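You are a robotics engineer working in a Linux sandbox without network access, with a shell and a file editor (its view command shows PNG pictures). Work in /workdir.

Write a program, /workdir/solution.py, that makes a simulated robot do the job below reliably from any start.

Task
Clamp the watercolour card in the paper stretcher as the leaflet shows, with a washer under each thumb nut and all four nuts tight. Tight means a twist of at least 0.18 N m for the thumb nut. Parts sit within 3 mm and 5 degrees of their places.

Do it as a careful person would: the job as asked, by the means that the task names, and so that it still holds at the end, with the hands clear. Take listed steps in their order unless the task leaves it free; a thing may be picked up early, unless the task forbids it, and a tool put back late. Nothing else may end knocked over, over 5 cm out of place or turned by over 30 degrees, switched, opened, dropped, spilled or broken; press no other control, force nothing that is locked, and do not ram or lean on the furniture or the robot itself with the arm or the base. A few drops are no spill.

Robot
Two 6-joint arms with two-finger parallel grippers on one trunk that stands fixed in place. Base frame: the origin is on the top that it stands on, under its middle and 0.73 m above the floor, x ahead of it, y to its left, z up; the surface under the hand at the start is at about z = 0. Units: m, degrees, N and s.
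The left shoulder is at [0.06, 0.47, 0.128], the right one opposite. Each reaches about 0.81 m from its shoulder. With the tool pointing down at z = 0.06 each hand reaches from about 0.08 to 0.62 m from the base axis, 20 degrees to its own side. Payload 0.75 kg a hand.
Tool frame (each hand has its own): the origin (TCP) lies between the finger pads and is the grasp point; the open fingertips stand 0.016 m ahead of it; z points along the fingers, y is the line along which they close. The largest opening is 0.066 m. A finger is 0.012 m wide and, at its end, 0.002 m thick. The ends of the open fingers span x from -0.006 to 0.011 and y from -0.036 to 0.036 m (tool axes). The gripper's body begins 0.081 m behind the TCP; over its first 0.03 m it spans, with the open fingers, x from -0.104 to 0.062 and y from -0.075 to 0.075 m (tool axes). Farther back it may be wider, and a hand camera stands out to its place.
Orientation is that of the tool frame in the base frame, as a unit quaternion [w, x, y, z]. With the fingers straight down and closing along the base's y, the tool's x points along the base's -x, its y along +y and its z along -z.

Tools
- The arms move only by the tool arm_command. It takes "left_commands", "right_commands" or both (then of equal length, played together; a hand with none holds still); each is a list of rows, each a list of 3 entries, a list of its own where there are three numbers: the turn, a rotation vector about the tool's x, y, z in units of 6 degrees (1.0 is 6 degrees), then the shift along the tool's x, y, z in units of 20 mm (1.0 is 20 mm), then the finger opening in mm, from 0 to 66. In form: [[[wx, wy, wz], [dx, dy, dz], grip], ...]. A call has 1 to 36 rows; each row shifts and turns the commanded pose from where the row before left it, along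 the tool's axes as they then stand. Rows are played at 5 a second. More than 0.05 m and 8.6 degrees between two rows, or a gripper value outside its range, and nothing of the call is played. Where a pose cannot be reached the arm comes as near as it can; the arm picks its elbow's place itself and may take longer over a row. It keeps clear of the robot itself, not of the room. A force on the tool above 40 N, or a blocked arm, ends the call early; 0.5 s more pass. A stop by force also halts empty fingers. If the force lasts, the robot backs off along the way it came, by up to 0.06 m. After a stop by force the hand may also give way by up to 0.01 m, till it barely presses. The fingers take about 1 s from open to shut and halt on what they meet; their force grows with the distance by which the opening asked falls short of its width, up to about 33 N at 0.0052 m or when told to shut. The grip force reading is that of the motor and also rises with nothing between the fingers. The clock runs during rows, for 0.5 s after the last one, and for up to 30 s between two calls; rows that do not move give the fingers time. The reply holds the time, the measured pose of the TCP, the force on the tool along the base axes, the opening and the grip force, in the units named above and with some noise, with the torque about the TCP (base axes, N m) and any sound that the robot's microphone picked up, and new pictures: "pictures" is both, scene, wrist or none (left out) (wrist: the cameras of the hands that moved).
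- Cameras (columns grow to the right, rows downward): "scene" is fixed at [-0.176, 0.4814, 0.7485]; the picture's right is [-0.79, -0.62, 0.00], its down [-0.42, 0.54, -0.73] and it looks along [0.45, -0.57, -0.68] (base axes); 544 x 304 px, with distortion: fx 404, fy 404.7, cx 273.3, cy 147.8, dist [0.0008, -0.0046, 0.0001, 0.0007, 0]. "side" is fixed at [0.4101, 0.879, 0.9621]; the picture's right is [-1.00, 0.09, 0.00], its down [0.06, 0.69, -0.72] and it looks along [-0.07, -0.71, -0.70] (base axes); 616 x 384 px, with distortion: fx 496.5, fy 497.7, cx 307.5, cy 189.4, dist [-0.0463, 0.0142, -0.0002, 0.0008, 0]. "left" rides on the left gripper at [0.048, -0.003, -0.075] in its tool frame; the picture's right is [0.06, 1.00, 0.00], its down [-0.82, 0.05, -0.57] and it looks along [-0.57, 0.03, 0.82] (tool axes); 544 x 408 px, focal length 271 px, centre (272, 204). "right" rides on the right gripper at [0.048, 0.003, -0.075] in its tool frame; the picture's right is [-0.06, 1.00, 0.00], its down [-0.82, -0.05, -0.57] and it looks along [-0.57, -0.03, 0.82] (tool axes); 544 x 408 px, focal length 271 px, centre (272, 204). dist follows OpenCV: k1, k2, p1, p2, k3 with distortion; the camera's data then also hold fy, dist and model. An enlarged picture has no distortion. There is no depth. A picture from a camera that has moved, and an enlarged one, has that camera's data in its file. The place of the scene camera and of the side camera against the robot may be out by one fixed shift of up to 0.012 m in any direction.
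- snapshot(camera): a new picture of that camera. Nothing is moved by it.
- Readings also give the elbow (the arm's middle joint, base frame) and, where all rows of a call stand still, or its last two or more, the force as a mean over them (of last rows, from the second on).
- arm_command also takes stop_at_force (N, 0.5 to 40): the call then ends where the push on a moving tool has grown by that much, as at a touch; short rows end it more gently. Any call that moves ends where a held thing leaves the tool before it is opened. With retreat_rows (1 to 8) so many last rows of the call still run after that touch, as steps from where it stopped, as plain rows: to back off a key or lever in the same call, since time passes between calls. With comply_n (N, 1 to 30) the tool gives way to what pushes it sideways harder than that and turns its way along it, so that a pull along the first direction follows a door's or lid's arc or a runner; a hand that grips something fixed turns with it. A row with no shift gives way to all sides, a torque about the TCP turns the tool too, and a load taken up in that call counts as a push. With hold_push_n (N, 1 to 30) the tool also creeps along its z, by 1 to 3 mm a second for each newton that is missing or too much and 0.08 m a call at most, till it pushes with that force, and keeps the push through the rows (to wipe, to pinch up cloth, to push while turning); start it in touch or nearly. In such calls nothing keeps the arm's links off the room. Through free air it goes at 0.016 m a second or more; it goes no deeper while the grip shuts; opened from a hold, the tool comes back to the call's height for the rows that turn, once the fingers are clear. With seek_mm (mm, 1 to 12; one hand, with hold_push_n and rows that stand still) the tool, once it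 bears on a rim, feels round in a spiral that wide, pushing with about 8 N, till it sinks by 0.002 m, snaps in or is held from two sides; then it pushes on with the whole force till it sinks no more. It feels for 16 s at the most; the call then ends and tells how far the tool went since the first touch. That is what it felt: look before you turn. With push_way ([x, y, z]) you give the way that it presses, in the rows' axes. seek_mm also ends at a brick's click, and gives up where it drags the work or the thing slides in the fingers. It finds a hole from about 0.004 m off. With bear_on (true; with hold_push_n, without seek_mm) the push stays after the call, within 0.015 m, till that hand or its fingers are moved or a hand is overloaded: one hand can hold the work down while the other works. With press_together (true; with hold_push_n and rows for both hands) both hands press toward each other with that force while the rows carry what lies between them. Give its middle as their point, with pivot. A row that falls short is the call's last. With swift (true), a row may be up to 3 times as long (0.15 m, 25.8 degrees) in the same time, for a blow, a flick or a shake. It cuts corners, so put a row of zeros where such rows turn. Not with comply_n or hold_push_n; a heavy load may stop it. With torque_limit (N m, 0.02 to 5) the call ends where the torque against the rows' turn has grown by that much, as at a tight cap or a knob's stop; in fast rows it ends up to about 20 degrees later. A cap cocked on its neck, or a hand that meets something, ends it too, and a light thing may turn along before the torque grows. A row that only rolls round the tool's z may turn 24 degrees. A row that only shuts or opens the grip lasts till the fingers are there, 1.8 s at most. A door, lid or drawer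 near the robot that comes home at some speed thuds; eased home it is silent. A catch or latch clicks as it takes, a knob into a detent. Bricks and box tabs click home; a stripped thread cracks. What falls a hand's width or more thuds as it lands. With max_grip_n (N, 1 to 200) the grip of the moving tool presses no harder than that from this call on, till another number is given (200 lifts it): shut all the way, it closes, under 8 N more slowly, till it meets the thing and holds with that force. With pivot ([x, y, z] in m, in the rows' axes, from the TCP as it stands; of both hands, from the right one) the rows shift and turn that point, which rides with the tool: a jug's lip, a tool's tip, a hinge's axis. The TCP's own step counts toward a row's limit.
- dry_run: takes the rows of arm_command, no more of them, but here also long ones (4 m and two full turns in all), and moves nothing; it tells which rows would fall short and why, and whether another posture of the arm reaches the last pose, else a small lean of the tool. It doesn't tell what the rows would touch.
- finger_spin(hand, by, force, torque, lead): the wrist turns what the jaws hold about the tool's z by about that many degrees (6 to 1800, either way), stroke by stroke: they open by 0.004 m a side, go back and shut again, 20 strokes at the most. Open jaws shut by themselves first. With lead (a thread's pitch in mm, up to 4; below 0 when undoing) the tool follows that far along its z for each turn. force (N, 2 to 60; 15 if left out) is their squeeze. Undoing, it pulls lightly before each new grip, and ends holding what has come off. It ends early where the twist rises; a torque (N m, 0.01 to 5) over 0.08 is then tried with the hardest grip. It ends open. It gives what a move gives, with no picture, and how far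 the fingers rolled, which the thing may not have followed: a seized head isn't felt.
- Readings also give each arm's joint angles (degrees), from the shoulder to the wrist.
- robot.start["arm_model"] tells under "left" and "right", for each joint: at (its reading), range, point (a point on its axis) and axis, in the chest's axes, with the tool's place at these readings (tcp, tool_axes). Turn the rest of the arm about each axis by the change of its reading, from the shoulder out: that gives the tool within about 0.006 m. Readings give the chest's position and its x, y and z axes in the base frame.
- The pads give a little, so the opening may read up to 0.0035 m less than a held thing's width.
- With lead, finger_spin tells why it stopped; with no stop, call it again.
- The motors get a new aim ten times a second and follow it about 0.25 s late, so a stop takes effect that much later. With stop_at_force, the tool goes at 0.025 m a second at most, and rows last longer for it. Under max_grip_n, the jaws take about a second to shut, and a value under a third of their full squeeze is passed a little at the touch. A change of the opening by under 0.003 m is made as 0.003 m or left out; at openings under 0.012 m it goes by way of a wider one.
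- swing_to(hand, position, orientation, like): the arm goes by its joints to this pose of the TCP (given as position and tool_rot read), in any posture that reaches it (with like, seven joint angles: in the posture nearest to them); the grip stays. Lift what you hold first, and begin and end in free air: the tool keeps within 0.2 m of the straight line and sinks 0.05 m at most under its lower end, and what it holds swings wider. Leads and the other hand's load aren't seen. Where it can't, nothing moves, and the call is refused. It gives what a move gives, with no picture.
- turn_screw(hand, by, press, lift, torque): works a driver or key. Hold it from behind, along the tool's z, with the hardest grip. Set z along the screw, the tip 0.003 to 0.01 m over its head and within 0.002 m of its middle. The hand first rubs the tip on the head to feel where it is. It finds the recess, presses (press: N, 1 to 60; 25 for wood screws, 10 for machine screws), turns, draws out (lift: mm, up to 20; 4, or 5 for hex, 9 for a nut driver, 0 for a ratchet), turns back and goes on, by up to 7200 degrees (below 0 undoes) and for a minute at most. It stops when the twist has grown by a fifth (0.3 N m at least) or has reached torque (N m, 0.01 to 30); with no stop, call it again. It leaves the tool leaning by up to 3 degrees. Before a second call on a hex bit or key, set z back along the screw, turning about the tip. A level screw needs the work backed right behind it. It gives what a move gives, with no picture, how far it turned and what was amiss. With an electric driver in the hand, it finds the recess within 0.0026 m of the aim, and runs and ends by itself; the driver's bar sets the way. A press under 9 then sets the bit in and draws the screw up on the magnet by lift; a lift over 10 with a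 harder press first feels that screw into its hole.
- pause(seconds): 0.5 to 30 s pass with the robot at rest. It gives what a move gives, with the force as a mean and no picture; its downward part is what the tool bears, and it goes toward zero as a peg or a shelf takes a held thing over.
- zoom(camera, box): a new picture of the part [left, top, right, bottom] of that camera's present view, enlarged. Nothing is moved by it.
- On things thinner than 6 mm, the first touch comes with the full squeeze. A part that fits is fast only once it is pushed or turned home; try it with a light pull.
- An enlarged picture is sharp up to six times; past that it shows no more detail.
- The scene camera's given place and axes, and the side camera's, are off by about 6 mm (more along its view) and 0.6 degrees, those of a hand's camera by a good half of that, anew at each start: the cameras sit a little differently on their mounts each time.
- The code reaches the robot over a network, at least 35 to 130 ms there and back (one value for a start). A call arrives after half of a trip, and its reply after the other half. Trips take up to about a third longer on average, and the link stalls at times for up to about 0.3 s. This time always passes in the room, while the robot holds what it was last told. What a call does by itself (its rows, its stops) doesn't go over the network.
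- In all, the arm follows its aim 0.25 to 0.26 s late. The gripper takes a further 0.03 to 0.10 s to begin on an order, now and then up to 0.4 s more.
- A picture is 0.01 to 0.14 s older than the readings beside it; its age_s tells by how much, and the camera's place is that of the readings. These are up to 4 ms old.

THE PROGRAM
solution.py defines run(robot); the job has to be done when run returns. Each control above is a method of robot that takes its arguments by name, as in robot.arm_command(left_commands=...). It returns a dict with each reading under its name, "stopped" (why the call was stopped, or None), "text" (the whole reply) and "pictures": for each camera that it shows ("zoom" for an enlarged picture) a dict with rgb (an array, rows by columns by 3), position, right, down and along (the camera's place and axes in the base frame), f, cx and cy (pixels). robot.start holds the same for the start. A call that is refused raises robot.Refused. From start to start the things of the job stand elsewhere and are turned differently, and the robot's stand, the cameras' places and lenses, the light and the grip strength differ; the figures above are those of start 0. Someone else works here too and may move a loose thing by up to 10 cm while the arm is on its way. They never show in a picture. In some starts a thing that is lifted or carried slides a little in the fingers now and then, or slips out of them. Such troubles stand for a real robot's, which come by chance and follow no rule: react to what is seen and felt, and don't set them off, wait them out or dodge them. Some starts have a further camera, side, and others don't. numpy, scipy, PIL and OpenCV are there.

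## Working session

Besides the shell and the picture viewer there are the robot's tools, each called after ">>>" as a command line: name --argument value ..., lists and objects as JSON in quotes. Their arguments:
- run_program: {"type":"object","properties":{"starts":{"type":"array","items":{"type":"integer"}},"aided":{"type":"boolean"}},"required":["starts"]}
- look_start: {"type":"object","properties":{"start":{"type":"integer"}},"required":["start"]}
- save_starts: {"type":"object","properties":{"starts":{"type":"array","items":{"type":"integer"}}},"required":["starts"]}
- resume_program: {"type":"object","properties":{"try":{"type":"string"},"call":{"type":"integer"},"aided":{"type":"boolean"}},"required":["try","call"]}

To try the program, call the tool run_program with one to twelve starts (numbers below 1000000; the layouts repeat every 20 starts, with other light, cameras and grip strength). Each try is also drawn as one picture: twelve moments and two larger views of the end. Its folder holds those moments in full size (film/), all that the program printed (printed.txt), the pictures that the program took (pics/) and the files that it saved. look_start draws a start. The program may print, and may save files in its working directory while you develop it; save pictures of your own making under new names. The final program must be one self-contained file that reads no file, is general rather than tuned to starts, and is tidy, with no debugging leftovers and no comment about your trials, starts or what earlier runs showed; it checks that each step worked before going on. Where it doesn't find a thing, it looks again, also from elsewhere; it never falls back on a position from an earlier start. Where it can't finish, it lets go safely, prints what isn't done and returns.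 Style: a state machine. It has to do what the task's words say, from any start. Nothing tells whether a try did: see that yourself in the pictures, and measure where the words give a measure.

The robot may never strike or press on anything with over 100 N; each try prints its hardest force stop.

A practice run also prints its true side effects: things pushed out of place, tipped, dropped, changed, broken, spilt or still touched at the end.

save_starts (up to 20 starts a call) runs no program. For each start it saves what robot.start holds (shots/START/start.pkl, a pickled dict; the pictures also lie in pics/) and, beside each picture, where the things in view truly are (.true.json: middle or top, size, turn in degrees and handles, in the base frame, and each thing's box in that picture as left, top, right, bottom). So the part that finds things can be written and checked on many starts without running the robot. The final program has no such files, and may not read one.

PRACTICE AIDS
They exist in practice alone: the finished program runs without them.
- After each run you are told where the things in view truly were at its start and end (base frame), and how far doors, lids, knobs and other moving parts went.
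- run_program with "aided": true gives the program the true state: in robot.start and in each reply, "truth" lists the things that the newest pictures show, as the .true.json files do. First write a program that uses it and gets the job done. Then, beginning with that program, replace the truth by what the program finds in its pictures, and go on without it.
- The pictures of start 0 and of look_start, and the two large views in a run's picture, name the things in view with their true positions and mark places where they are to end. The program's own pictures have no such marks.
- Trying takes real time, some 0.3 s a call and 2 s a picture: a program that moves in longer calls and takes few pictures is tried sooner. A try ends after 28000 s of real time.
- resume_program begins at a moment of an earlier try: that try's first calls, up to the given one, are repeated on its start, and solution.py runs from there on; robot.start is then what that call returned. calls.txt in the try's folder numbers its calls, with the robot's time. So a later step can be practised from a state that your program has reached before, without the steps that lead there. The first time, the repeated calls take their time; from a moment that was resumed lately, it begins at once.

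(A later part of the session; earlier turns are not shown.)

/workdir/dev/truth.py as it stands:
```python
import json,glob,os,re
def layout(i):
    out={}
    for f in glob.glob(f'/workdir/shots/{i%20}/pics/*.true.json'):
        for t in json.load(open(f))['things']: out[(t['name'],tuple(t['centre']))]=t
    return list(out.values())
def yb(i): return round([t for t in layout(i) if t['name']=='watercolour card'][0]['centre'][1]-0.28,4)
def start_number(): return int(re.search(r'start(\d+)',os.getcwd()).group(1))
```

```bash
cd /workdir; cat dev/src/80_hands.py dev/src/82_card.py
```

```text
# ---------------------------------------------------------------- taking and placing

class StudSearch:
    """A cloud of the ways in which the aim at the studs may be off; each dab that fails thins it out."""

    def __init__(self, mouths):
        self.steps = np.random.default_rng(0).normal(size=(400, 6)) * (0, 0, np.radians(0.3), 0.0009, 0.0009, 0)
        self.steps[0] = 0
        self.spots = (self.steps[:, None, 3:] + np.cross(self.steps[:, None, :3], mouths))[..., :2]
        self.weights = np.ones(len(self.steps))
        self.tried = False

    def chances(self, offsets):
        return 0.05 + 0.85 * ramp(np.linalg.norm(self.spots - offsets, axis=2), 0.0016, 0.0005)

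    def learn(self, offsets, entered):
        chances = self.chances(offsets)
        self.weights *= np.where(entered, chances, 1 - chances).prod(1)
        self.tried = True

    def aim(self):
        return self.steps[np.argmax([self.weights @ self.chances(spot).prod(1) for spot in self.spots]) * self.tried]


class Handler:
    """The moves of a hand with a bar, a washer or a nut."""

    TIPS = np.array([TIP * UP])
    DABS = 9

    def __init__(self, cell, lookout, planner):
        self.cell, self.lookout, self.planner = cell, lookout, planner

    def take(self, part, move):
        """Takes a part from where it lies, or from the other hand."""
        cell, arm, grip = self.cell, move.arm, move.grip
        giver = cell.holder(part)

        def grasp(back=0.0):
            tool = part.place @ move.twin @ inverse(grip.place)
            return shifted(tool, back * way_out(tool))

        arm.opening = grip.width + FINGER_ROOM
        cell.travel(arm, arm.reach(grasp(HOVER)), look=True, rest=2)
        self.lookout.confirm(arm, part)
        arm.glide(grasp(0.012), look=True)
        arm.settle(grasp(0.012), self.TIPS, 0.0015, 0.003)
        self.lookout.confirm(arm, part)
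        arm.glide(grasp(), free=False, look=True)
        arm.settle(grasp(), self.TIPS, 0.002, 0.0012, tries=4)
        say('   at grasp', mm(difference(arm.tool, grasp())), arm.force)
        self.lookout.confirm(arm, part)
        held = inverse(arm.tool) @ part.place @ move.twin
        arm.set_fingers(0.0)
        say('   shut gap %.1f' % (1000 * arm.gap))
        if not -0.004 < arm.gap - grip.width < 0.003:
            raise Trouble(f"the fingers missed the {part.kind.name}")
        if giver:
            self.release(giver)
        arm.part, arm.grip, arm.width = part, pose(held[:3, 3] * (1, 0, 1), grip.place[:3, :3]), grip.width
        over_base = cell.on_base(part) and not giver
        arm.glide(shifted(arm.tool, (HOVER + 0.015 * over_base) * way_out(arm.tool)), look=True, rest=2)
        self.lookout.check_grip(arm)
        say(true(arm, 'lifted'))

    def bring(self, arm, goal, rise):
        """Takes the held part to some height over a place. Returns the twin that suits the arm there."""
        kind = arm.part.kind
        _, twin = self.planner.hold(arm, kind, goal, Grip(arm.grip, arm.width), self.cell.fixed[:1], rise=rise)
        if twin is None:
            raise Trouble(f"the {kind.name} cannot be put there as it is held")
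        self.cell.travel(arm, arm.reach(shifted(goal @ twin, rise * UP) @ inverse(arm.grip)), look=True, rest=2)
        return twin

    def lower(self, arm, place, free=False):
        """Moves the held part to a place. Returns where its mouths are then."""
        arm.glide(place @ inverse(arm.grip), stride=0.005, free=free, look=True)
        self.lookout.check_grip(arm, keep=free)
        say('   lower', mm(difference(arm.part.place, place)), arm.force, true(arm, place=arm.part.place))
        return apply(arm.part.place, arm.part.kind.mouths)

    def find_studs(self, arm, goal):
        """Dabs the held part down from a goal, where its mouths are level with the studs' tips, till it goes on."""
        kind = arm.part.kind
        tips = apply(goal, kind.mouths)
        search = StudSearch(tips - goal[:3, 3])
        for attempt in range(self.DABS):
            aim = moved(goal, search.aim())
            say('   dab', attempt, mm(search.aim()))
            if attempt:
                self.lower(arm, shifted(aim, 0.006 * UP), free=True)
            over = shifted(aim, 0.003 * UP) @ inverse(arm.grip)
            arm.glide(over, stride=0.005, look=True)
            arm.settle(over, apply(arm.grip, kind.mouths), 0.0005, 0.0012)
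            say('   over', mm(difference(arm.tool, over)), arm.force)
            for depth, least in ((0.0035, 0.001), (0.0065, 0.0035)):
                offsets = self.lower(arm, shifted(aim, -depth * UP)) - tips
                if offsets[:, 2].max() > -least:
                    search.learn(offsets[:, :2], offsets[:, 2] < -least - 0.001)
                    break
            else:
                return aim
        raise Trouble(f"the {kind.name} does not go onto its stud")

    def thread_on(self, arm, seat):
        """Lowers the held part over its studs, as far as it slides. A short bar is eased into its laps."""
        cell, kind = self.cell, arm.part.kind
        home = kind.seats[seat]
        rise = STUD_HEIGHT - apply(home, kind.mouths)[0, 2]
        twin = self.bring(arm, cell.base @ home, rise + 0.012)
        self.lookout.check_grip(arm)
        self.lookout.track_base([arm.view()])
        goal = shifted(self.find_studs(arm, shifted(cell.base @ home @ twin, rise * UP)), (kind.drop - rise) * UP)
        with suppress(Trouble):
            if kind is SHORT_BAR:
                self.ease_in(arm, goal)
            else:
                self.lower(arm, goal)
        if arm.part:
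            self.release(arm)

    def ease_in(self, arm, goal):
        """Lowers a short bar past the long bars' steps, leaning outward and then to either end."""
        outward = unit((goal[:3, 3] - self.cell.base[:3, 3]) * (1, 1, 0))
        floor = apply(goal, SHORT_BAR.mouths)[0, 2]
        for along, out in ((0, 0.0015), (0.002, 0.002), (-0.002, 0.002), (0, 0.0035), (0.0035, 0.003), (-0.0035, 0.003)):
            aim = shifted(goal, along * goal[:3, 0] + out * outward)
            self.lower(arm, shifted(aim, (BAR_THICK / 2 + 0.003) * UP))
            if self.lower(arm, aim)[:, 2].max() < floor + 0.004:
                return

    def put_down(self, arm, goal):
        twin = self.bring(arm, goal, HOVER)
        with suppress(Trouble):
            self.lookout.check_grip(arm)
        for rise in (0.008, 0.0):
            tool = shifted(goal @ twin, rise * UP) @ inverse(arm.grip)
            arm.glide(tool, free=rise > 0, look=True)
            arm.settle(tool, self.TIPS, 0.003, 0.002, tries=2)
        say(true(arm, 'put down'))
        self.release(arm)

    def lay_aside(self, arm):
        """Lays the held part on a free spot, on the face that is turned away from the hand."""
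        if arm.tool[2, 3] < 0.1:
            arm.glide(shifted(arm.tool, HOVER * UP), rest=0)
        back = -arm.grip[2, :3]
        face = np.sign(back) * (np.abs(back) == np.abs(back).max())
        stances = [about(UP, yaw) @ swing(face, UP) for yaw in range(0, 360, 90)]
        goals = self.planner.rests(arm.part, stances, [(0, arm, Grip(arm.grip, arm.width))])
        if not goals:
            raise Trouble(f"there is no room to lay the {arm.part.kind.name} down")
        self.put_down(arm, goals[0][1])

    def let_down(self, arm):
        """Lowers the held part where it is till it touches, and lets go of it."""
        height = apply(arm.tool @ arm.grip, arm.part.kind.cloud)[:, 2].min()
        with suppress(Trouble):
            arm.glide(shifted(arm.tool, -height * UP), free=False, stop_at_force=8)
        if arm.part:
            self.release(arm)

    def release(self, arm):
        arm.part.place, arm.part = arm.tool @ arm.grip, None
        arm.set_fingers(arm.width + FINGER_ROOM)
        arm.glide(shifted(arm.tool, HOVER * way_out(arm.tool)), rest=0)

    def withdraw(self, arm):
        """Lifts an empty hand out of the things, once its fingers are free of them."""
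        if arm.tool[2, 3] < 0.11:
            if arm.opening == 0 and arm.gap > 0.002:
                arm.set_fingers(arm.gap + FINGER_ROOM)
            arm.glide(shifted(arm.tool, HOVER * way_out(arm.tool)), rest=0)


# ---------------------------------------------------------------- the card

class CardGrip:
    """A pinch on one of the card's short edges, and the hand's poses on the way into it and out of it.

    The hand is too bulky to lie level, so the lower finger first scoops the edge up till the card
    slopes as the hand does. The card is laid down the other way round: far edge first.
    """

    OPENING = 0.03
    BITE = 0.016
    STEEP = 46
    SLOPE = 18

    def __init__(self, end, offset, skew, side):
        self.edge = pose(axes=about(UP, end)) @ pose((offset, -CARD_HALF[1], -CARD_THICK / 2))
        self.axes = about(UP, skew) @ np.array([-side * AHEAD, side * UP, LEFT]).T
        self.side = side
        self.place = inverse(self.tool(np.eye(4), 0, (0, self.BITE, 0), CARD_THICK))
        self.cost = 200 * abs(offset) + 0.1 * abs(skew)

    def tool(self, card, pitch, tip, opening=OPENING):
        """The hand pitched down against the card, with its lower fingertip at a point counted from the edge."""
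        return (card @ self.edge @ pose(tip, about(AHEAD, -pitch) @ self.axes)
                @ pose((-TIP_MIDDLE, self.side * opening / 2, -TIP)))

    def tilted(self, card, slope, span):
        """The card with the held edge raised about a line that far from it."""
        hinge = card @ self.edge @ pose(span * LEFT)
        return hinge @ pose(axes=about(AHEAD, -slope)) @ inverse(hinge) @ card

    def bearing(self, card, slope, span, pitch):
        """The hand pitched so far from level, with the tilted card's edge on its lower pad."""
        return self.tool(self.tilted(card, slope, span), pitch - slope, about(AHEAD, slope - pitch) @ (self.BITE * LEFT))

    def way_in(self, card):
        return [self.tool(card, self.STEEP, (0, inward, height))
                for inward, height in ((-0.007, 0.03), (-0.007, -0.012), (0.011, -0.012))]

    def scoop(self, card):
        return [self.bearing(card, slope, 0.165, pitch)
                for slope, pitch in ((0, self.STEEP), (8, 36), (self.SLOPE - 1, self.SLOPE))]

    def way_out(self, card):
        span = 2 * CARD_HALF[1]
        return [self.bearing(card, self.SLOPE, span, self.SLOPE), self.bearing(card, 10, span, 38),
                self.tool(card, 58, (0, 0.005, 0.004)), self.tool(card, 58, (0, -0.012, 0.004)),
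                self.tool(card, 58, (0, -0.014, 0.04))]


class CardHandler:
    """Takes the card off its rails, lays it on the base and nudges it home."""

    SPREAD = 0.05
    CREEP = 0.002

    def __init__(self, cell, lookout):
        self.cell, self.lookout = cell, lookout

    def strain(self, arm, tools, solids):
        """How awkward some poses of the open hand are; inf if it cannot take them all."""
        strain = arm.strain(np.array(tools)).max()
        points, pads = hand_cloud(CardGrip.OPENING)
        room = min(clearance(solids, apply(tool, points), pads) for tool in tools) if strain < np.inf else 0
        return strain + 12 * ramp(room, 0.005, 0) if room > 0 else np.inf

    def plan(self, card):
        cell, best = self.cell, None
        solids = cell.solids(card)
        for arm, *shape in product(cell.arms, (0, 180), np.arange(-0.05, 0.051, 0.01), range(-40, 41, 10), (1, -1)):
            grip = CardGrip(*shape)
            cost = grip.cost + self.strain(arm, grip.way_in(card.place) + grip.scoop(card.place), solids)
            for twin in CARD.twins if cost < np.inf else ():
                goal = cell.base @ CARD.seats[0] @ twin
                total = cost + self.strain(arm, grip.way_out(goal), solids) + cell.whim()
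                if total < (best.cost if best else np.inf):
                    best = Move(total, arm, grip, np.eye(4), goal, 0)
        return best

    def take(self, card, move):
        cell, arm, grip = self.cell, move.arm, move.grip
        arm.opening = grip.OPENING
        cell.travel(arm, arm.reach(grip.way_in(card.place)[0]), look=True, rest=2)
        self.lookout.confirm(arm, card)
        above, before, under = grip.way_in(card.place)
        tips = np.array([TIP * UP])
        arm.settle(above, tips, 0.002)
        arm.glide(before, look=True)
        arm.settle(before, tips, 0.002, 0.0015, tries=3)
        say('   before', mm(difference(arm.tool, before)), arm.force)
        self.lookout.confirm(arm, card)
        arm.glide(under, stride=0.006, look=True)
        say('   under', mm(difference(arm.tool, under)), arm.force)
        arm.glide(*grip.scoop(card.place), stride=0.008, look=True)
        say('   scooped', mm(difference(arm.tool, grip.scoop(card.place)[-1])), arm.force)
        arm.set_fingers(0.0, look=True)
        say('   shut gap %.1f' % (1000 * arm.gap))
        if arm.gap > 0.005:
            raise Trouble("the fingers missed the card")
        arm.part, arm.grip, arm.width = card, grip.place, CARD_THICK
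        arm.glide(shifted(arm.tool, 0.06 * UP), look=True)

    def lay(self, move, measure=True):
        cell, arm, grip = self.cell, move.arm, move.grip
        sloping = grip.tilted(move.goal, grip.SLOPE, 2 * CARD_HALF[1])
        sloping = shifted(sloping, -self.CREEP * (move.goal @ grip.edge)[:3, 1])
        cell.travel(arm, arm.reach(shifted(sloping, 0.05 * UP) @ inverse(arm.grip)), look=True)
        if measure:
            self.lookout.measure_card(arm)
        card, over = arm.part, shifted(sloping, 0.008 * UP) @ inverse(arm.grip)
        arm.glide(shifted(over, 0.03 * UP), look=True)
        arm.settle(shifted(over, 0.03 * UP), apply(arm.grip, CARD.cloud), 0.0015, 0.004)
        arm.glide(over, look=True)
        arm.settle(over, apply(arm.grip, CARD.cloud), 0.001, 0.003)
        say('   over', mm(difference(arm.tool, over)), arm.force)
        arm.glide(shifted(over, -0.006 * UP), stride=0.004, free=False, look=True)
        say('   down', mm(difference(arm.tool, shifted(over, -0.006 * UP))), arm.force)
        slid = inverse(move.goal) @ sloping @ inverse(arm.grip) @ grip.place @ inverse(sloping) @ move.goal
        slid = slid[:3, 3] - self.CREEP * grip.edge[:3, 1]
        arm.part, card.place = None, move.goal
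        arm.set_fingers(grip.OPENING, look=True)
        for tool in grip.way_out(move.goal @ pose(slid * (1, 1, 0))):
            arm.glide(tool, stride=0.008, free=False, look=True)
            say('   out', mm(difference(arm.tool, tool)), arm.force)

    def nudge(self, card):
        """Lays the open fingertips on the card and drags it to the middle of the recess."""
        cell, tips = self.cell, np.array([(0, side * self.SPREAD / 2, TIP) for side in (-1, 1)])
        goal = cell.seat_place(card, 0)
        touches = [pose(card.place[:3, 3] + CARD_THICK / 2 * UP, leaning(yaw)) @ pose((-TIP_MIDDLE, 0, -TIP))
                   for yaw in range(0, 360, 30)]
        _, arm, touch = cheapest((arm.strain(touch), arm, touch) for arm in cell.arms for touch in touches)
        arm.opening = self.SPREAD
        cell.travel(arm, arm.reach(shifted(touch, HOVER * UP)))
        arm.glide(shifted(touch, 0.004 * UP), look=True)
        arm.settle(shifted(touch, 0.004 * UP), tips, 0.003)
        arm.glide(shifted(touch, -0.005 * UP), stride=0.004, free=False, look=True)
        shift = goal[:3, 3] - card.place[:3, 3]
        home = moved(arm.tool, np.r_[0, 0, difference(goal, card.place)[2], shift[:2], -0.004])
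        say('   touch', mm(difference(arm.tool, touch)), arm.force)
        arm.glide(home, stride=0.003, free=False, look=True)
        arm.settle(home, tips, 0.0008, 0.01, tries=4)
        say('   dragged', mm(difference(arm.tool, home)), arm.force)
        arm.glide(shifted(arm.tool, HOVER * UP), rest=0)
        card.place = goal
```

```bash
cd /workdir; cat dev/src/85_nuts.py dev/src/90_job.py; cat dev/xjob.py dev/x11.py
```

```text
# ---------------------------------------------------------------- turning the nuts

class Tightener:
    """Turns a nut down its stud with the last joint, stroke by stroke, and measures the twist at the end.

    That joint's axis passes close to one edge of the pads, where they squeeze a nut out. So the
    hand is centred by sight for each stroke. For the last pull the nut is taken in mid-pad, and
    by the flats on which the last stroke had it.
    """

    OPENING = 0.037
    DEPTH = 0.011
    STROKE = 290
    STROKES = 18
    SQUEEZE = 18
    SNUG = 0.12
    AIM = 0.28
    ENOUGH = 0.235

    def __init__(self, cell, lookout):
        self.cell, self.lookout = cell, lookout

    def around(self, nut, axes, offset=0.0):
        """The tool's pose with these axes that has the nut between the fingers."""
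        return pose(nut.place[:3, 3], axes) @ pose((-offset, 0, -self.DEPTH))

    def stance(self, nut):
        """The arm that stands best over a nut, and its tool's pose there; far out it has to lean."""
        options = []
        for arm, lean in product(self.cell.arms, range(16)):
            tool = self.around(nut, leaning(heading(nut.place[:3, 3] - arm.chain.shoulder), -lean))
            options.append((arm.strain(np.array([tool, tool @ pose(-HOVER * UP)])).max() + 2 * lean, arm, tool))
        cost, arm, tool = cheapest(options)
        say('   stance', arm.name, 'cost %.0f lean %.0f' % (cost, angle_between(tool[:3, 2], -UP)))
        if cost == np.inf:
            raise Trouble("neither hand can turn a thumb nut")
        return arm, tool

    def centre(self, arm, nut, axis, offset, play):
        """Looks where the nut is, and brings the open hand round it."""
        self.lookout.follow_nut(arm, nut)
        tool = self.around(nut, swing(arm.tool[:3, 2], axis) @ arm.tool[:3, :3], offset)
        arm.settle(tool, np.array([self.DEPTH * UP]), play, 2 * play)
        say('      centred', 1000 * apply(inverse(arm.tool), nut.place[:3, 3]), arm.force, arm.robot.n)

    def regrip(self, arm, nut, axis, back, offset, squeeze):
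        """Turns the open hand back and shuts it on the nut. Returns the joint's own friction."""
        if not arm.anchored:
            arm.anchor()
        self.centre(arm, nut, axis, 0.0, 0.003)
        if arm.roll(-back, 23.9, rest=2, look=True):
            raise Trouble("the fingers caught on a thumb nut")
        friction = abs(arm.torque[2])
        self.centre(arm, nut, axis, offset, 0.0011)
        arm.relax(-0.002 * UP)
        arm.set_fingers(0.0, squeeze)
        if abs(arm.gap - 2 * NUT_RADIUS) > 0.004:
            raise Trouble("the fingers missed a thumb nut")
        return friction

    def pull(self, arm, friction):
        """Turns on in short steps till the twist is reached, or the pads slip. Returns the twist."""
        start, twists = arm.tool[:3, 3], [0.0]
        for step in range(20):
            stopped = arm.roll(4, 4, rest=3)
            twists.append(arm.torque[2] - friction)
            twist, slip = sorted(twists)[-2], np.linalg.norm(arm.tool[:3, 3] - start)
            if stopped or twist > self.AIM or slip > 0.0035 or (step > 10 and twist < self.SNUG):
                break
        say('   pull', np.array(twists), 'friction %.2f' % friction, 1000 * (arm.tool[:3, 3] - start), 'gap %.1f' % (1000 * arm.gap), true(arm, part=Part(NUT, None), place=arm.tool))
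        return twist

    def tighten(self, nut):
        arm, tool = self.stance(nut)
        arm.opening = self.OPENING
        self.cell.travel(arm, arm.reach(tool @ pose(-HOVER * UP)), look=True, rest=2)
        self.lookout.follow_nut(arm, nut)
        arm.glide(self.around(nut, tool[:3, :3]), look=True, rest=2)
        frictions, snug = [], False
        for _ in range(self.STROKES):
            roll = np.degrees(arm.joints[5])
            if snug:
                self.regrip(arm, nut, tool[:3, 2], 180 * (roll > 30), TIP_MIDDLE, FULL_SQUEEZE)
                twist = self.pull(arm, np.median(frictions))
                nut.tight, snug = twist > self.ENOUGH, twist > self.SNUG
            else:
                frictions.append(self.regrip(arm, nut, tool[:3, 2], roll + self.STROKE / 2, 0.0013, self.SQUEEZE))
                snug = bool(arm.roll(self.STROKE, 12, torque_limit=self.SNUG))
                say('   stroke', (arm.reply['stopped'] or '')[:60], 'gap %.1f' % (1000 * arm.gap), arm.force, '%.2f %.2f' % (arm.torque[2], frictions[-1]), true(arm, part=nut, place=arm.tool))
            nut.turned = True
            arm.set_fingers(self.OPENING, look=True)
            if nut.tight:
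                arm.glide(arm.tool @ pose(-HOVER * UP), rest=0)
                return
        raise Trouble("a thumb nut does not get tight")


# ---------------------------------------------------------------- the job

class Job:
    """The state machine. Each state is a method that returns the next one; trouble leads to recover."""

    STEPS = 400
    SETBACKS = 30
    SETBACKS_PER_PART = 8
    SURVEYS = 6

    def __init__(self, robot):
        self.robot = robot
        self.cell = Cell(robot)
        self.lookout = Lookout(self.cell)
        self.planner = Planner(self.cell)
        self.hands = Handler(self.cell, self.lookout, self.planner)
        self.cards = CardHandler(self.cell, self.lookout)
        self.tightener = Tightener(self.cell, self.lookout)
        self.views, self.calibrated = [], []
        self.part = self.move = self.trouble = None
        self.setbacks = self.surveys = 0

    def run(self, state):
        for _ in range(self.STEPS):
            say(enter(self, state))
            try:
                state = state()
            except (Trouble, self.robot.Refused) as trouble:
                say('TROUBLE', trouble)
                self.trouble, self.setbacks = trouble, self.setbacks + 1
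                state = self.recover if self.setbacks < self.SETBACKS else None
            if state is None:
                break
        self.finish()

    def locate(self):
        """Finds the stretcher's base; after a failure, the hands look from elsewhere as well."""
        cell, pictures = self.cell, self.robot.start["pictures"]
        views = [View(pictures[name], white_gains(pictures[name]["rgb"])) for name in ("scene", "side") if name in pictures]
        for arm in cell.arms:
            if self.setbacks:
                spot = np.r_[cell.chance.uniform((0.25, -0.15), (0.45, 0.1)), 0]
                joints = cell.viewpoint(arm, spot[None], 0.4)
                cell.travel(arm, arm.joints if joints is None else joints, look=True)
            views.append(arm.view())
        base = find_base(views)
        if base is None:
            raise Trouble("the stretcher's base was not found")
        cell.room = surroundings(base, [arm.chain.shoulder for arm in cell.arms])
        cell.place_base(base)
        return self.calibrate

    def calibrate(self):
        for arm in self.cell.arms:
            if arm not in self.calibrated:
                self.views += [arm.view(shot) for shot in self.cell.calibrate(arm)]
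                say('   calibrated', arm.name, np.array([arm.calibration.miss(s) for s in arm.sightings]))
                self.calibrated.append(arm)
        return self.survey

    def survey(self):
        self.surveys += 1
        self.lookout.survey(self.views)
        self.views = []
        return self.choose

    def choose(self):
        """Picks the next part in the leaflet's order; one that is already on the base comes first."""
        cell = self.cell
        for kind in KINDS:
            if self.lookout.missing(kind):
                self.trouble = f"a {kind.name} was not found"
                return self.survey if self.surveys < self.SURVEYS else None
            waiting = [part for part in cell.parts if part.kind is kind and not part.done]
            if waiting:
                self.part = min(waiting, key=lambda part: (not cell.on_base(part), part.setbacks, abs(part.place[1, 3])))
                cell.restless = 8 * max(0, self.part.setbacks - 1)
                if self.part.setbacks > self.SETBACKS_PER_PART:
                    return None
                return self.inspect if self.part.seat is None else self.verify
        return None

    def nearer_arm(self):
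        return self.cell.left if self.part.place[1, 3] > 0 else self.cell.right

    def inspect(self):
        self.lookout.inspect(self.nearer_arm(), self.part)
        self.part.seat = self.cell.seat_under(self.part)
        return self.plan if self.part.seat is None else self.verify

    def plan(self):
        self.move = (self.cards if self.part.kind is CARD else self.planner).plan(self.part)
        if self.move is None:
            raise Trouble(f"neither hand can get at the {self.part.kind.name}")
        say('   move', self.move.arm.name, 'cost %.0f' % self.move.cost, 'seat', self.move.seat, 'pitch %.0f' % angle_between(self.move.grip.place[:3, 2], -UP), self.move.grip.place[:3, 3] * 1000, self.move.goal[:3, 3] * 1000)
        return self.take

    def take(self):
        (self.cards if self.part.kind is CARD else self.hands).take(self.part, self.move)
        return self.seat if self.move.seat is not None else self.hold_out if self.move.aloft else self.put_down

    def hold_out(self):
        self.hands.bring(self.move.arm, self.move.goal, 0.0)
        self.lookout.check_grip(self.move.arm)
        return self.plan

    def put_down(self):
        self.hands.put_down(self.move.arm, self.move.goal)
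        self.part.setbacks += 0.5
        return self.inspect

    def seat(self):
        if self.part.kind is CARD:
            self.cards.lay(self.move)
        else:
            self.hands.thread_on(self.move.arm, self.move.seat)
        self.part.seat = self.move.seat
        return self.verify

    def verify(self):
        """Looks whether the part is home. A nut that is on its thread keeps its seat in any case."""
        part, loose = self.part, self.part.kind is NUT and not self.part.tight
        miss = self.lookout.seat_miss(self.nearer_arm(), part)
        if miss is not None and part.kind is CARD:
            if np.abs(miss[:, :2]).max() > 0.0024 or np.linalg.norm(miss.mean(0)) > 0.002:
                return self.nudge
        elif miss is None or miss[:, 2].max() > SEATED + loose * THREAD_LENGTH:
            part.seat, part.tight = part.seat if part.turned else None, False
            raise Trouble(f"the {part.kind.name} is not " + ("at its place" if miss is None else "all the way down"))
        part.done = not loose
        return self.tighten if loose else self.choose

    def nudge(self):
        self.part.setbacks += 1
        self.cards.nudge(self.part)
        return self.choose

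    def tighten(self):
        self.tightener.tighten(self.part)
        return self.verify

    def recover(self):
        """Frees the hands, then goes on from the last sound state."""
        if self.part:
            self.part.setbacks += 1
        for arm in self.cell.arms:
            self.free(arm)
        if len(self.calibrated) == len(self.cell.arms):
            return self.relocate if self.part and self.cell.on_base(self.part) else self.choose
        self.cell.restless = 8 * self.setbacks
        return None if self.setbacks > self.SURVEYS else self.calibrate if self.calibrated else self.locate

    def relocate(self):
        self.lookout.refind_base(self.nearer_arm())
        return self.choose

    def free(self, arm):
        """Lays down what a hand still holds, and lifts the hand."""
        if not arm.anchored:
            arm.anchor()
        if arm.part and arm.gap < arm.width - 0.004:
            arm.lose()
        if not arm.part:
            return self.hands.withdraw(arm)
        try:
            self.cards.lay(self.move, measure=False) if arm.part.kind is CARD else self.hands.lay_aside(arm)
        except Trouble:
            self.hands.let_down(arm) if arm.part else self.hands.withdraw(arm)

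    def finish(self):
        """Takes the hands clear, and tells what is left undone."""
        for step, arm in product((self.free, self.cell.park), self.cell.arms):
            with suppress(Trouble, self.robot.Refused):
                step(arm)
        undone = {kind.name: len(kind.seats) - sum(part.done for part in self.cell.parts if part.kind is kind) for kind in KINDS}
        if any(undone.values()):
            print("Not done:", ", ".join(f"{count} x {name}" for name, count in undone.items() if count), f"({self.trouble})")
        else:
            print("The card is clamped, and all four thumb nuts are tight.")


def run(robot):
    job = Job(robot)
    job.run(job.locate)
import sys; sys.path.insert(0,'/workdir/dev')
from dbg import *
import truth,os,glob,traceback
NAME={'card':'watercolour card','long bar':'long clamp bar','short bar':'short clamp bar','washer':'washer','thumb nut':'thumb nut'}
G={}
def dump(job):
    cell=job.cell;n=cell.robot.n
    d=dict(base=cell.base,base0=G['base0'],fixed=cell.fixed,room=cell.room,start=G['start'],n=n,surveys=job.surveys,
      parts=[(p.kind.name,{k:v for k,v in vars(p).items() if k!='kind'}) for p in cell.parts],
      arms={a.name:dict(errors=a.calibration.errors,cov=a.calibration.covariance,part=cell.parts.index(a.part) if a.part else None,
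         **{k:getattr(a,k) for k in('opening','command','anchored','bias','way','sightings','grip','width','joints')}) for a in cell.arms})
    d['start']=os.path.abspath('log.pkl') if G['path'] is None else G['path']
    pickle.dump(d,open(f'ck_{n:03d}_{cell.robot.t:.1f}.pkl','wb'))
def restore(robot):
    K=truth.start_number();path=sorted(glob.glob(f'/workdir/runs/*_start{K}/ck_*_{robot.start["time_s"]:.1f}.pkl'))[-1];say('resumed',path)
    d=pickle.load(open(path,'rb'));now=robot.start;G['path']=d['start'];G['base0']=d['base0']
    robot.start=G['start']=pickle.load(open(d['start'],'rb'))[2];job=Job(robot);cell=job.cell;robot.n=d['n'];job.calibrated=list(cell.arms)
    cell.base=d['base'];cell.fixed=d['fixed'];cell.room=d.get('room',d['fixed']);job.surveys=d['surveys']
    for n,v in d['parts']:
        p=Part([k for k in KINDS if k.name==n][0],v['place']);vars(p).update(v);cell.parts.append(p)
    for a in cell.arms:
        s=dict(d['arms'][a.name]);a.calibration.errors=s.pop('errors');a.calibration.covariance=s.pop('cov');i=s.pop('part')
        a.note(now);vars(a).update(s);a.part=None if i is None else cell.parts[i]
    return job
def true(arm,tag='',part=None,place=None):
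    part=part or arm.part;place=arm.tool@arm.grip if place is None else place
    W=G['base0']@inverse(pose([0.36,truth.yb(truth.start_number()),BASE_TOP]))
    T=[t for t in arm.reply.get('truth') or [] if t['name']==NAME[part.kind.name]]
    if not T: return f'   {tag} #{arm.robot.n}'
    q=apply(inverse(W),place[:3,3]);t=min(T,key=lambda t:np.linalg.norm(q-t['centre']))
    yaw='' if part.kind.radius else 'dyaw %.1f'%wrap(heading(W[:3,:3].T@place[:3,0])-t['yaw'],90)
    return f"   {tag} TRUE err {(1000*(q-t['centre'])).round(1)} {yaw} tilt {angle_between(place[:3,2],UP):.0f}/{t['tilt']} {t['centre']} #{arm.robot.n}"
def enter(job,state):
    watchdog()
    if job.cell.base is not None and 'base0' not in G: G['base0']=job.cell.base
    if state==job.choose or state==job.tighten: dump(job)
    p=job.part
    return f"[{job.robot.n} t={job.robot.t:.0f} r={time.time()-G['t0']:.0f} c={time.process_time():.0f}] {state.__name__.upper()} "+(f"{p.kind.name} {(p.place[:3,3]*1000).round()}" if p and state.__name__ in('inspect',) else '')
def run(robot):
    robot=Log(robot);G['t0']=time.time();G['path']=None;G['start']=robot.start
    try:
        if robot.start['time_s']>0: job=restore(robot);job.run(job.choose)
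        else: job=Job(robot);job.run(job.locate)
        say('END',[(p.kind.name,p.done) for p in job.cell.parts if not p.done],job.setbacks)
    except Exception: say(traceback.format_exc());raise
# after the job: pull each nut once more to see at what twist it gives (start 0 only)
_finish=Job.finish
def finish(self):
    if truth.start_number()==0 and all(p.done for p in self.cell.parts):
        t=self.tightener
        for nut in [p for p in self.cell.parts if p.kind is NUT]:
            try:
                arm,tool=t.stance(nut);arm.opening=t.OPENING
                self.cell.travel(arm,arm.reach(tool@pose(-HOVER*UP)),look=True,rest=2);self.lookout.follow_nut(arm,nut)
                arm.glide(t.around(nut,tool[:3,:3]),look=True,rest=2)
                for k in range(3):
                    t.regrip(arm,nut,tool[:3,2],20,TIP_MIDDLE,200)
                    if arm.gap<.0242: break
                    arm.set_fingers(t.OPENING,look=True)
                for k in range(3):
                    arm.roll(3,4,rest=3,look=True);say('   RECHECK %.2f gap %.1f'%(arm.torque[2],1000*arm.gap),[x['yaw'] for x in arm.reply['truth'] if x['name']=='thumb nut' and np.linalg.norm(np.array(x['centre'])-nut.place[:3,3])<.03])
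                arm.set_fingers(t.OPENING);arm.glide(arm.tool@pose(-HOVER*UP),rest=0)
            except Trouble as e: say('recheck trouble',e)
    _finish(self)
Job.finish=finish
LIMIT[0]=4500
```

```bash
cd /workdir; cat dev/off.py dev/t_pics.py dev/t_calls.py dev/t_seats.py dev/dbg.py dev/truth.py; grep -n "TROUBLE" runs/025_start*/out.txt | cut -c1-150
```

```text
"""offline helpers: rebuild shots from a run folder"""
import sys,pickle,time,glob; sys.path.insert(0,'/workdir/dev')
from S import *; import S; from rd import load,folder; from viz import *; from mont import mont; from dbg import mm; import truth
np.set_printoptions(precision=2,suppress=True,linewidth=220)
class Fake:
    def __init__(s,start): s.start=start
def with_rgb(run,i,o):
    d=folder(run)
    for c,p in (o.get('pictures') or {}).items():
        if 'png' in p: p['rgb']=cv2.imdecode(p['png'],1)
        if 'rgb' not in p: p['rgb']=cv2.imread(f'{d}/pics/{i:03d}_{c}.png')[...,::-1].copy()
    return o
def shot_of(arm,run,L,i):
    arm.note(with_rgb(run,i,L[i][2]));return arm.shot()
def cell_from(d):
    cell=Cell(Fake(d['start']));cell.base=d['base'];cell.fixed=surroundings(cell.base,[a.chain.shoulder for a in cell.arms])
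    for a in cell.arms:a.calibration.errors=d['cal'][a.name]
    return cell
def save(ims,cols,w=None): mont(ims,cols,'/workdir/dev/m.png',w)
def cell_ck(run,tag='survey'):
    d=pickle.load(open(folder(run)+f'/ck_{tag}.pkl','rb'));cell=Cell(Fake(d['start']));cell.base=d['base'];cell.fixed=surroundings(cell.base,[a.chain.shoulder for a in cell.arms])
    for a in cell.arms:a.calibration.errors=d['arms'][a.name]['errors'];a.calibration.covariance=d['arms'][a.name]['cov'];a.sightings=d['arms'][a.name]['sightings']
    for n,v in d['parts']:
        p=Part([k for k in KINDS if k.name==n][0],v['place']);vars(p).update(v);cell.parts.append(p)
    return cell
def view_at(cell,run,L,i):
    o=L[i][2];c=[c for c in (o.get('pictures') or {}) if c in('left','right')]
    if not c: return None,None
    a=getattr(cell,c[0]);return a,a.view(shot_of(a,run,L,i))
def ortho(view,base,z,x0,x1,y0,y1,res):
    xs=np.arange(x1,x0,-res);ys=np.arange(y1,y0,-res)
    P=apply(base,np.stack([*np.meshgrid(xs,ys,indexing='ij'),np.full((len(xs),len(ys)),z-BASE_TOP)],-1))
    px=view.project(P);im=np.ascontiguousarray(np.clip(view.sample(view.image,px),0,255)[...,::-1].astype(np.uint8))*view.shows(px)[...,None].astype(np.uint8)
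    for v in np.arange(np.ceil(x0/.05)*.05,x1,.05): cv2.line(im,(0,int((x1-v)/res)),(8,int((x1-v)/res)),(0,0,255),1);cv2.putText(im,'%.0f'%(v*1000),(10,int((x1-v)/res)+4),0,.35,(0,0,255),1)
    for v in np.arange(np.ceil(y0/.05)*.05,y1,.05): cv2.line(im,(int((y1-v)/res),0),(int((y1-v)/res),8),(0,0,255),1);cv2.putText(im,'%.0f'%(v*1000),(int((y1-v)/res)-10,20),0,.35,(0,0,255),1)
    return im
def job_at(run,n):
    """cell from the checkpoint of a job run at call n; L indexed by absolute call number"""
    d=pickle.load(open(sorted(glob.glob(folder(run)+f'/ck_{n:03d}_*.pkl'))[0],'rb'))
    cell=Cell(Fake(pickle.load(open(d['start'],'rb'))[2]));cell.base=d['base'];cell.fixed=d['fixed'];cell.room=d.get('room',d['fixed'])
    for a in cell.arms:
        s=dict(d['arms'][a.name]);a.calibration.errors=s.pop('errors');a.calibration.covariance=s.pop('cov');s.pop('part');vars(a).update(s)
    for k,v in d['parts']:
        p=Part([x for x in KINDS if x.name==k][0],v['place']);vars(p).update(v);cell.parts.append(p)
    return cell
"""t_pics.py run n0 [crop] calls..."""
from off import *
run=sys.argv[1];L=load(run);n0=int(sys.argv[2]);ims=[];a=sys.argv[3:];crop=a[0]=='crop';a=a[crop:]
for i in map(int,a):
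    o=with_rgb(run,i-n0,L[i-n0][2])
    for c,p in (o.get('pictures') or {}).items():
        im=np.ascontiguousarray(p['rgb'][...,::-1])
        if crop: im=cv2.resize(im[50:250,152:392],None,fx=2,fy=2,interpolation=cv2.INTER_CUBIC)
        label(im,f'{i} {c}');ims.append(im)
    print(i,L[i-n0][0],o['stopped'],'gap',o.get('left_finger_gap'),o.get('right_finger_gap'))
save(ims,min(len(ims),3 if len(ims)<10 else 4),400 if len(ims)<10 else 320)
import sys; sys.path.insert(0,'/workdir/dev')
from rd import load
from dbg import *
run,n0,a,b=sys.argv[1],int(sys.argv[2]),int(sys.argv[3]),int(sys.argv[4])
L=load(run)
for i in range(a,b+1):
    name,k,o=L[i-n0]
    h='left' if 'left_commands' in k or k.get('hand')=='left' else 'right'
    rows=k.get(h+'_commands')
    s=''
    if rows: s='rows %d rot %s sh %s g %.0f'%(len(rows),(6*np.sum([r[0] for r in rows],0)).round(1),(20*np.sum([r[1] for r in rows],0)).round(1),rows[-1][2])
    print(i,h[0],name,s,{x:y for x,y in k.items() if x in('torque_limit','max_grip_n','stop_at_force')},'| p',(1000*np.array(o[h+'_position'])).round(1),'q6',o[h+'_joint angles'][-1],'gap %.1f'%(1000*o[h+'_finger_gap']),'F',o[h+'_force'],'T',o[h+'_ft_torque'][2],(o['stopped'] or '')[:70],[(t['centre'],t['yaw'],t['tilt']) for t in o.get('truth') or [] if t['name']=='thumb nut' and t['centre'][2]>.05])
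import re,sys,glob
for f in sorted(glob.glob(f'/workdir/runs/{sys.argv[1]}_*/out.txt')):
    T=open(f).read();k=f.split('/')[-2]
    for blk in re.split(r'\n(?=\[\d+ t=\d+ r=\d+ c=\d+\] PLAN)',T)[1:]:
        m=re.search(r'grip (.*?) 0\.\d\d',blk)
        if not m or not re.search(sys.argv[2],m.group(1)) or 'dab 0' not in blk: continue
        mv=re.search(r'move (\w+) cost (\d+) seat (\w+) pitch (\d+) (\[.*?\])',blk)
        li=re.search(r'lifted TRUE err (\[.*?\]) (.*?)tilt (\S+)',blk);lo=re.search(r'lower (\[.*?\]) \[.*?\]\s+TRUE err (\[.*?\]) (.*?)tilt (\S+)',blk)
        g=re.findall(r'grip .*? (\[.*?\]) gap',blk)[:3];b=re.search(r'base (\S+ \S+ \d+)',blk)
        tr=re.search(r'TROUBLE (.*)',blk)
        print(k[4:],m.group(1),mv.group(1)[0],'s',mv.group(3),'p',mv.group(4),mv.group(5),'| lift',li and li.group(1),li and li.group(3),'| dab',lo and lo.group(2),lo and lo.group(4),'| g',' '.join('%s/%s'%(x.strip('[]').split()[1],x.strip('[]').split()[3]) for x in g),'| base',b.group(1),'| n',len(re.findall('dab \d',blk)),tr.group(1)[-22:] if tr else '')
"""dev helpers used inside experiments"""
import pickle,sys,time,numpy as np,cv2
np.set_printoptions(precision=2,suppress=True,linewidth=220)
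T0=time.time();LIMIT=[2700]
def watchdog():
    if time.time()-T0>LIMIT[0]: say('WATCHDOG');raise RuntimeError('watchdog')
class Log:
    """logs calls without the rgb arrays (they are in pics/)"""
    def __init__(s,robot,name='log.pkl'):
        s.r=robot;s.start=robot.start;s.Refused=robot.Refused;s.n=0;s.t=robot.start['time_s']
        s.f=open(name,'wb');pickle.dump(('start',{},dict(robot.start)),s.f);s.f.flush()
    def __getattr__(s,name):
        fn=getattr(s.r,name)
        def call(**k):
            watchdog();out=fn(**k);s.n+=1;s.t=out.get('time_s',s.t)
            o=dict(out)
            if o.get('pictures'): o['pictures']={c:{**{a:b for a,b in p.items() if a!='rgb'},'png':cv2.imencode('.png',np.asarray(p['rgb']),[cv2.IMWRITE_PNG_COMPRESSION,1])[1]} for c,p in o['pictures'].items()}
            pickle.dump((name,k,o),s.f);s.f.flush()
            return out
        return call
_f=None
def say(*a):
    global _f
    if _f is None:_f=open('out.txt','w')
    print(*a,file=_f,flush=True)
def mm(d): return np.r_[np.degrees(d[:3]),1000*d[3:]]
def extra(o): return [l for l in o['text'].split('\n') if not l.startswith(('left_','right_','chest','time_s')) and 'joints allow' not in l]
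import json,glob,os,re
def layout(i):
    out={}
    for f in glob.glob(f'/workdir/shots/{i%20}/pics/*.true.json'):
        for t in json.load(open(f))['things']: out[(t['name'],tuple(t['centre']))]=t
    return list(out.values())
def yb(i): return round([t for t in layout(i) if t['name']=='watercolour card'][0]['centre'][1]-0.28,4)
def start_number(): return int(re.search(r'start(\d+)',os.getcwd()).group(1))
runs/025_start0/out.txt:68:TROUBLE the right arm was stopped: stopped in row 4 (right hand): the held thing left the tool; the commanded pose is now t
runs/025_start0/out.txt:345:TROUBLE neither hand can get at the washer
runs/025_start1/out.txt:32:TROUBLE the card has been moved
runs/025_start1/out.txt:43:TROUBLE the card has been moved
runs/025_start1/out.txt:54:TROUBLE the card has been moved
runs/025_start1/out.txt:206:TROUBLE the right arm was stopped: stopped in row 4 (right hand): the held thing left the tool; the commanded pose is now 
runs/025_start11/out.txt:33:TROUBLE the card has been moved
runs/025_start11/out.txt:42:TROUBLE the card has been moved
runs/025_start11/out.txt:96:TROUBLE the long bar cannot be put there as it is held
runs/025_start11/out.txt:145:TROUBLE the long bar cannot be put there as it is held
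runs/025_start11/out.txt:163:TROUBLE the long bar cannot be put there as it is held
runs/025_start11/out.txt:181:TROUBLE the long bar cannot be put there as it is held
runs/025_start11/out.txt:199:TROUBLE the long bar cannot be put there as it is held
runs/025_start11/out.txt:217:TROUBLE the long bar cannot be put there as it is held
runs/025_start11/out.txt:235:TROUBLE the long bar cannot be put there as it is held
runs/025_start11/out.txt:253:TROUBLE the long bar cannot be put there as it is held
runs/025_start11/out.txt:271:TROUBLE the long bar cannot be put there as it is held
runs/025_start12/out.txt:123:TROUBLE the long bar does not go onto its stud
runs/025_start12/out.txt:195:TROUBLE the long bar does not go onto its stud
runs/025_start12/out.txt:267:TROUBLE the long bar does not go onto its stud
runs/025_start12/out.txt:339:TROUBLE the long bar does not go onto its stud
runs/025_start12/out.txt:411:TROUBLE the long bar does not go onto its stud
runs/025_start12/out.txt:483:TROUBLE the long bar does not go onto its stud
runs/025_start12/out.txt:555:TROUBLE the long bar does not go onto its stud
runs/025_start12/out.txt:627:TROUBLE the long bar does not go onto its stud
runs/025_start12/out.txt:699:TROUBLE the long bar does not go onto its stud
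runs/025_start12/out.txt:771:TROUBLE the long bar does not go onto its stud
runs/025_start12/out.txt:843:TROUBLE the long bar does not go onto its stud
runs/025_start12/out.txt:915:TROUBLE the long bar does not go onto its stud
runs/025_start12/out.txt:987:TROUBLE the long bar does not go onto its stud
runs/025_start12/out.txt:1059:TROUBLE the long bar does not go onto its stud
runs/025_start12/out.txt:1131:TROUBLE the long bar does not go onto its stud
runs/025_start12/out.txt:1203:TROUBLE the long bar does not go onto its stud
runs/025_start12/out.txt:1275:TROUBLE the long bar does not go onto its stud
runs/025_start12/out.txt:1347:TROUBLE the long bar does not go onto its stud
runs/025_start13/out.txt:177:TROUBLE the short bar is not all the way down
runs/025_start13/out.txt:244:TROUBLE the short bar is not all the way down
runs/025_start13/out.txt:463:TROUBLE neither hand can get at the washer
runs/025_start13/out.txt:469:TROUBLE neither hand can get at the washer
runs/025_start13/out.txt:478:TROUBLE the washer has been moved
runs/025_start13/out.txt:840:TROUBLE there is no free way for the left arm
runs/025_start13/out.txt:844:TROUBLE there is no free way for the left arm
runs/025_start13/out.txt:848:TROUBLE there is no free way for the left arm
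runs/025_start13/out.txt:864:TROUBLE the left arm was stopped on its way
runs/025_start15/out.txt:37:TROUBLE the card has been moved
runs/025_start15/out.txt:138:TROUBLE the long bar does not go onto its stud
runs/025_start15/out.txt:210:TROUBLE the long bar does not go onto its stud
runs/025_start15/out.txt:284:TROUBLE the long bar does not go onto its stud
runs/025_start15/out.txt:356:TROUBLE the long bar does not go onto its stud
runs/025_start15/out.txt:428:TROUBLE the long bar does not go onto its stud
runs/025_start15/out.txt:678:TROUBLE the left arm cannot reach that far
runs/025_start4/out.txt:130:TROUBLE the long bar does not go onto its stud
runs/025_start4/out.txt:202:TROUBLE the long bar does not go onto its stud
runs/025_start4/out.txt:213:TROUBLE the long bar has been moved
runs/025_start4/out.txt:283:TROUBLE the long bar does not go onto its stud
runs/025_start4/out.txt:292:TROUBLE neither hand can get at the long bar
runs/025_start4/out.txt:325:TROUBLE neither hand can get at the long bar
runs/025_start4/out.txt:331:TROUBLE neither hand can get at the long bar
runs/025_start4/out.txt:337:TROUBLE neither hand can get at the long bar
runs/025_start4/out.txt:343:TROUBLE neither hand can get at the long bar
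runs/025_start4/out.txt:349:TROUBLE neither hand can get at the long bar
runs/025_start4/out.txt:355:TROUBLE neither hand can get at the long bar
runs/025_start9/out.txt:132:TROUBLE the right arm was stopped on its way
runs/025_start9/out.txt:203:TROUBLE the long bar does not go onto its stud
runs/025_start9/out.txt:351:TROUBLE the short bar does not go onto its stud
runs/025_start9/out.txt:410:TROUBLE the short bar is not all the way down
runs/025_start9/out.txt:463:TROUBLE the short bar is not all the way down
runs/025_start9/out.txt:516:TROUBLE the short bar is not all the way down
runs/025_start9/out.txt:575:TROUBLE the short bar is not all the way down
runs/025_start9/out.txt:894:TROUBLE there is no free way for the right arm
runs/025_start9/out.txt:945:TROUBLE the fingers missed a thumb nut
runs/025_start9/out.txt:947:TROUBLE the left arm was stopped: stopped in row 2 (left hand): the arm was blocked (hand on something outside); the comma
runs/025_start9/out.txt:949:TROUBLE the left arm cannot reach that far
runs/025_start9/out.txt:951:TROUBLE the left arm cannot reach that far
runs/025_start9/out.txt:953:TROUBLE the left arm cannot reach that far
runs/025_start9/out.txt:955:TROUBLE the left arm cannot reach that far
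runs/025_start9/out.txt:957:TROUBLE the left arm cannot reach that far
runs/025_start9/out.txt:959:TROUBLE the left arm cannot reach that far
runs/025_start9/out.txt:961:TROUBLE the left arm cannot reach that far
runs/025_start9/out.txt:963:TROUBLE the left arm cannot reach that far
runs/025_start9/out.txt:965:TROUBLE the left arm cannot reach that far
runs/025_start9/out.txt:967:TROUBLE the left arm cannot reach that far
runs/025_start9/out.txt:969:TROUBLE the left arm cannot reach that far
runs/025_start9/out.txt:971:TROUBLE the left arm cannot reach that far
runs/025_start9/out.txt:973:TROUBLE the left arm cannot reach that far
runs/025_start9/out.txt:975:TROUBLE the left arm cannot reach that far
runs/025_start9/out.txt:977:TROUBLE the left arm cannot reach that far
runs/025_start9/out.txt:979:TROUBLE the left arm cannot reach that far
runs/025_start9/out.txt:981:TROUBLE the left arm cannot reach that far
runs/025_start9/out.txt:983:TROUBLE the left arm cannot reach that far
runs/025_start9/out.txt:985:TROUBLE the left arm cannot reach that far
runs/025_start9/out.txt:987:TROUBLE the left arm cannot reach that far
```

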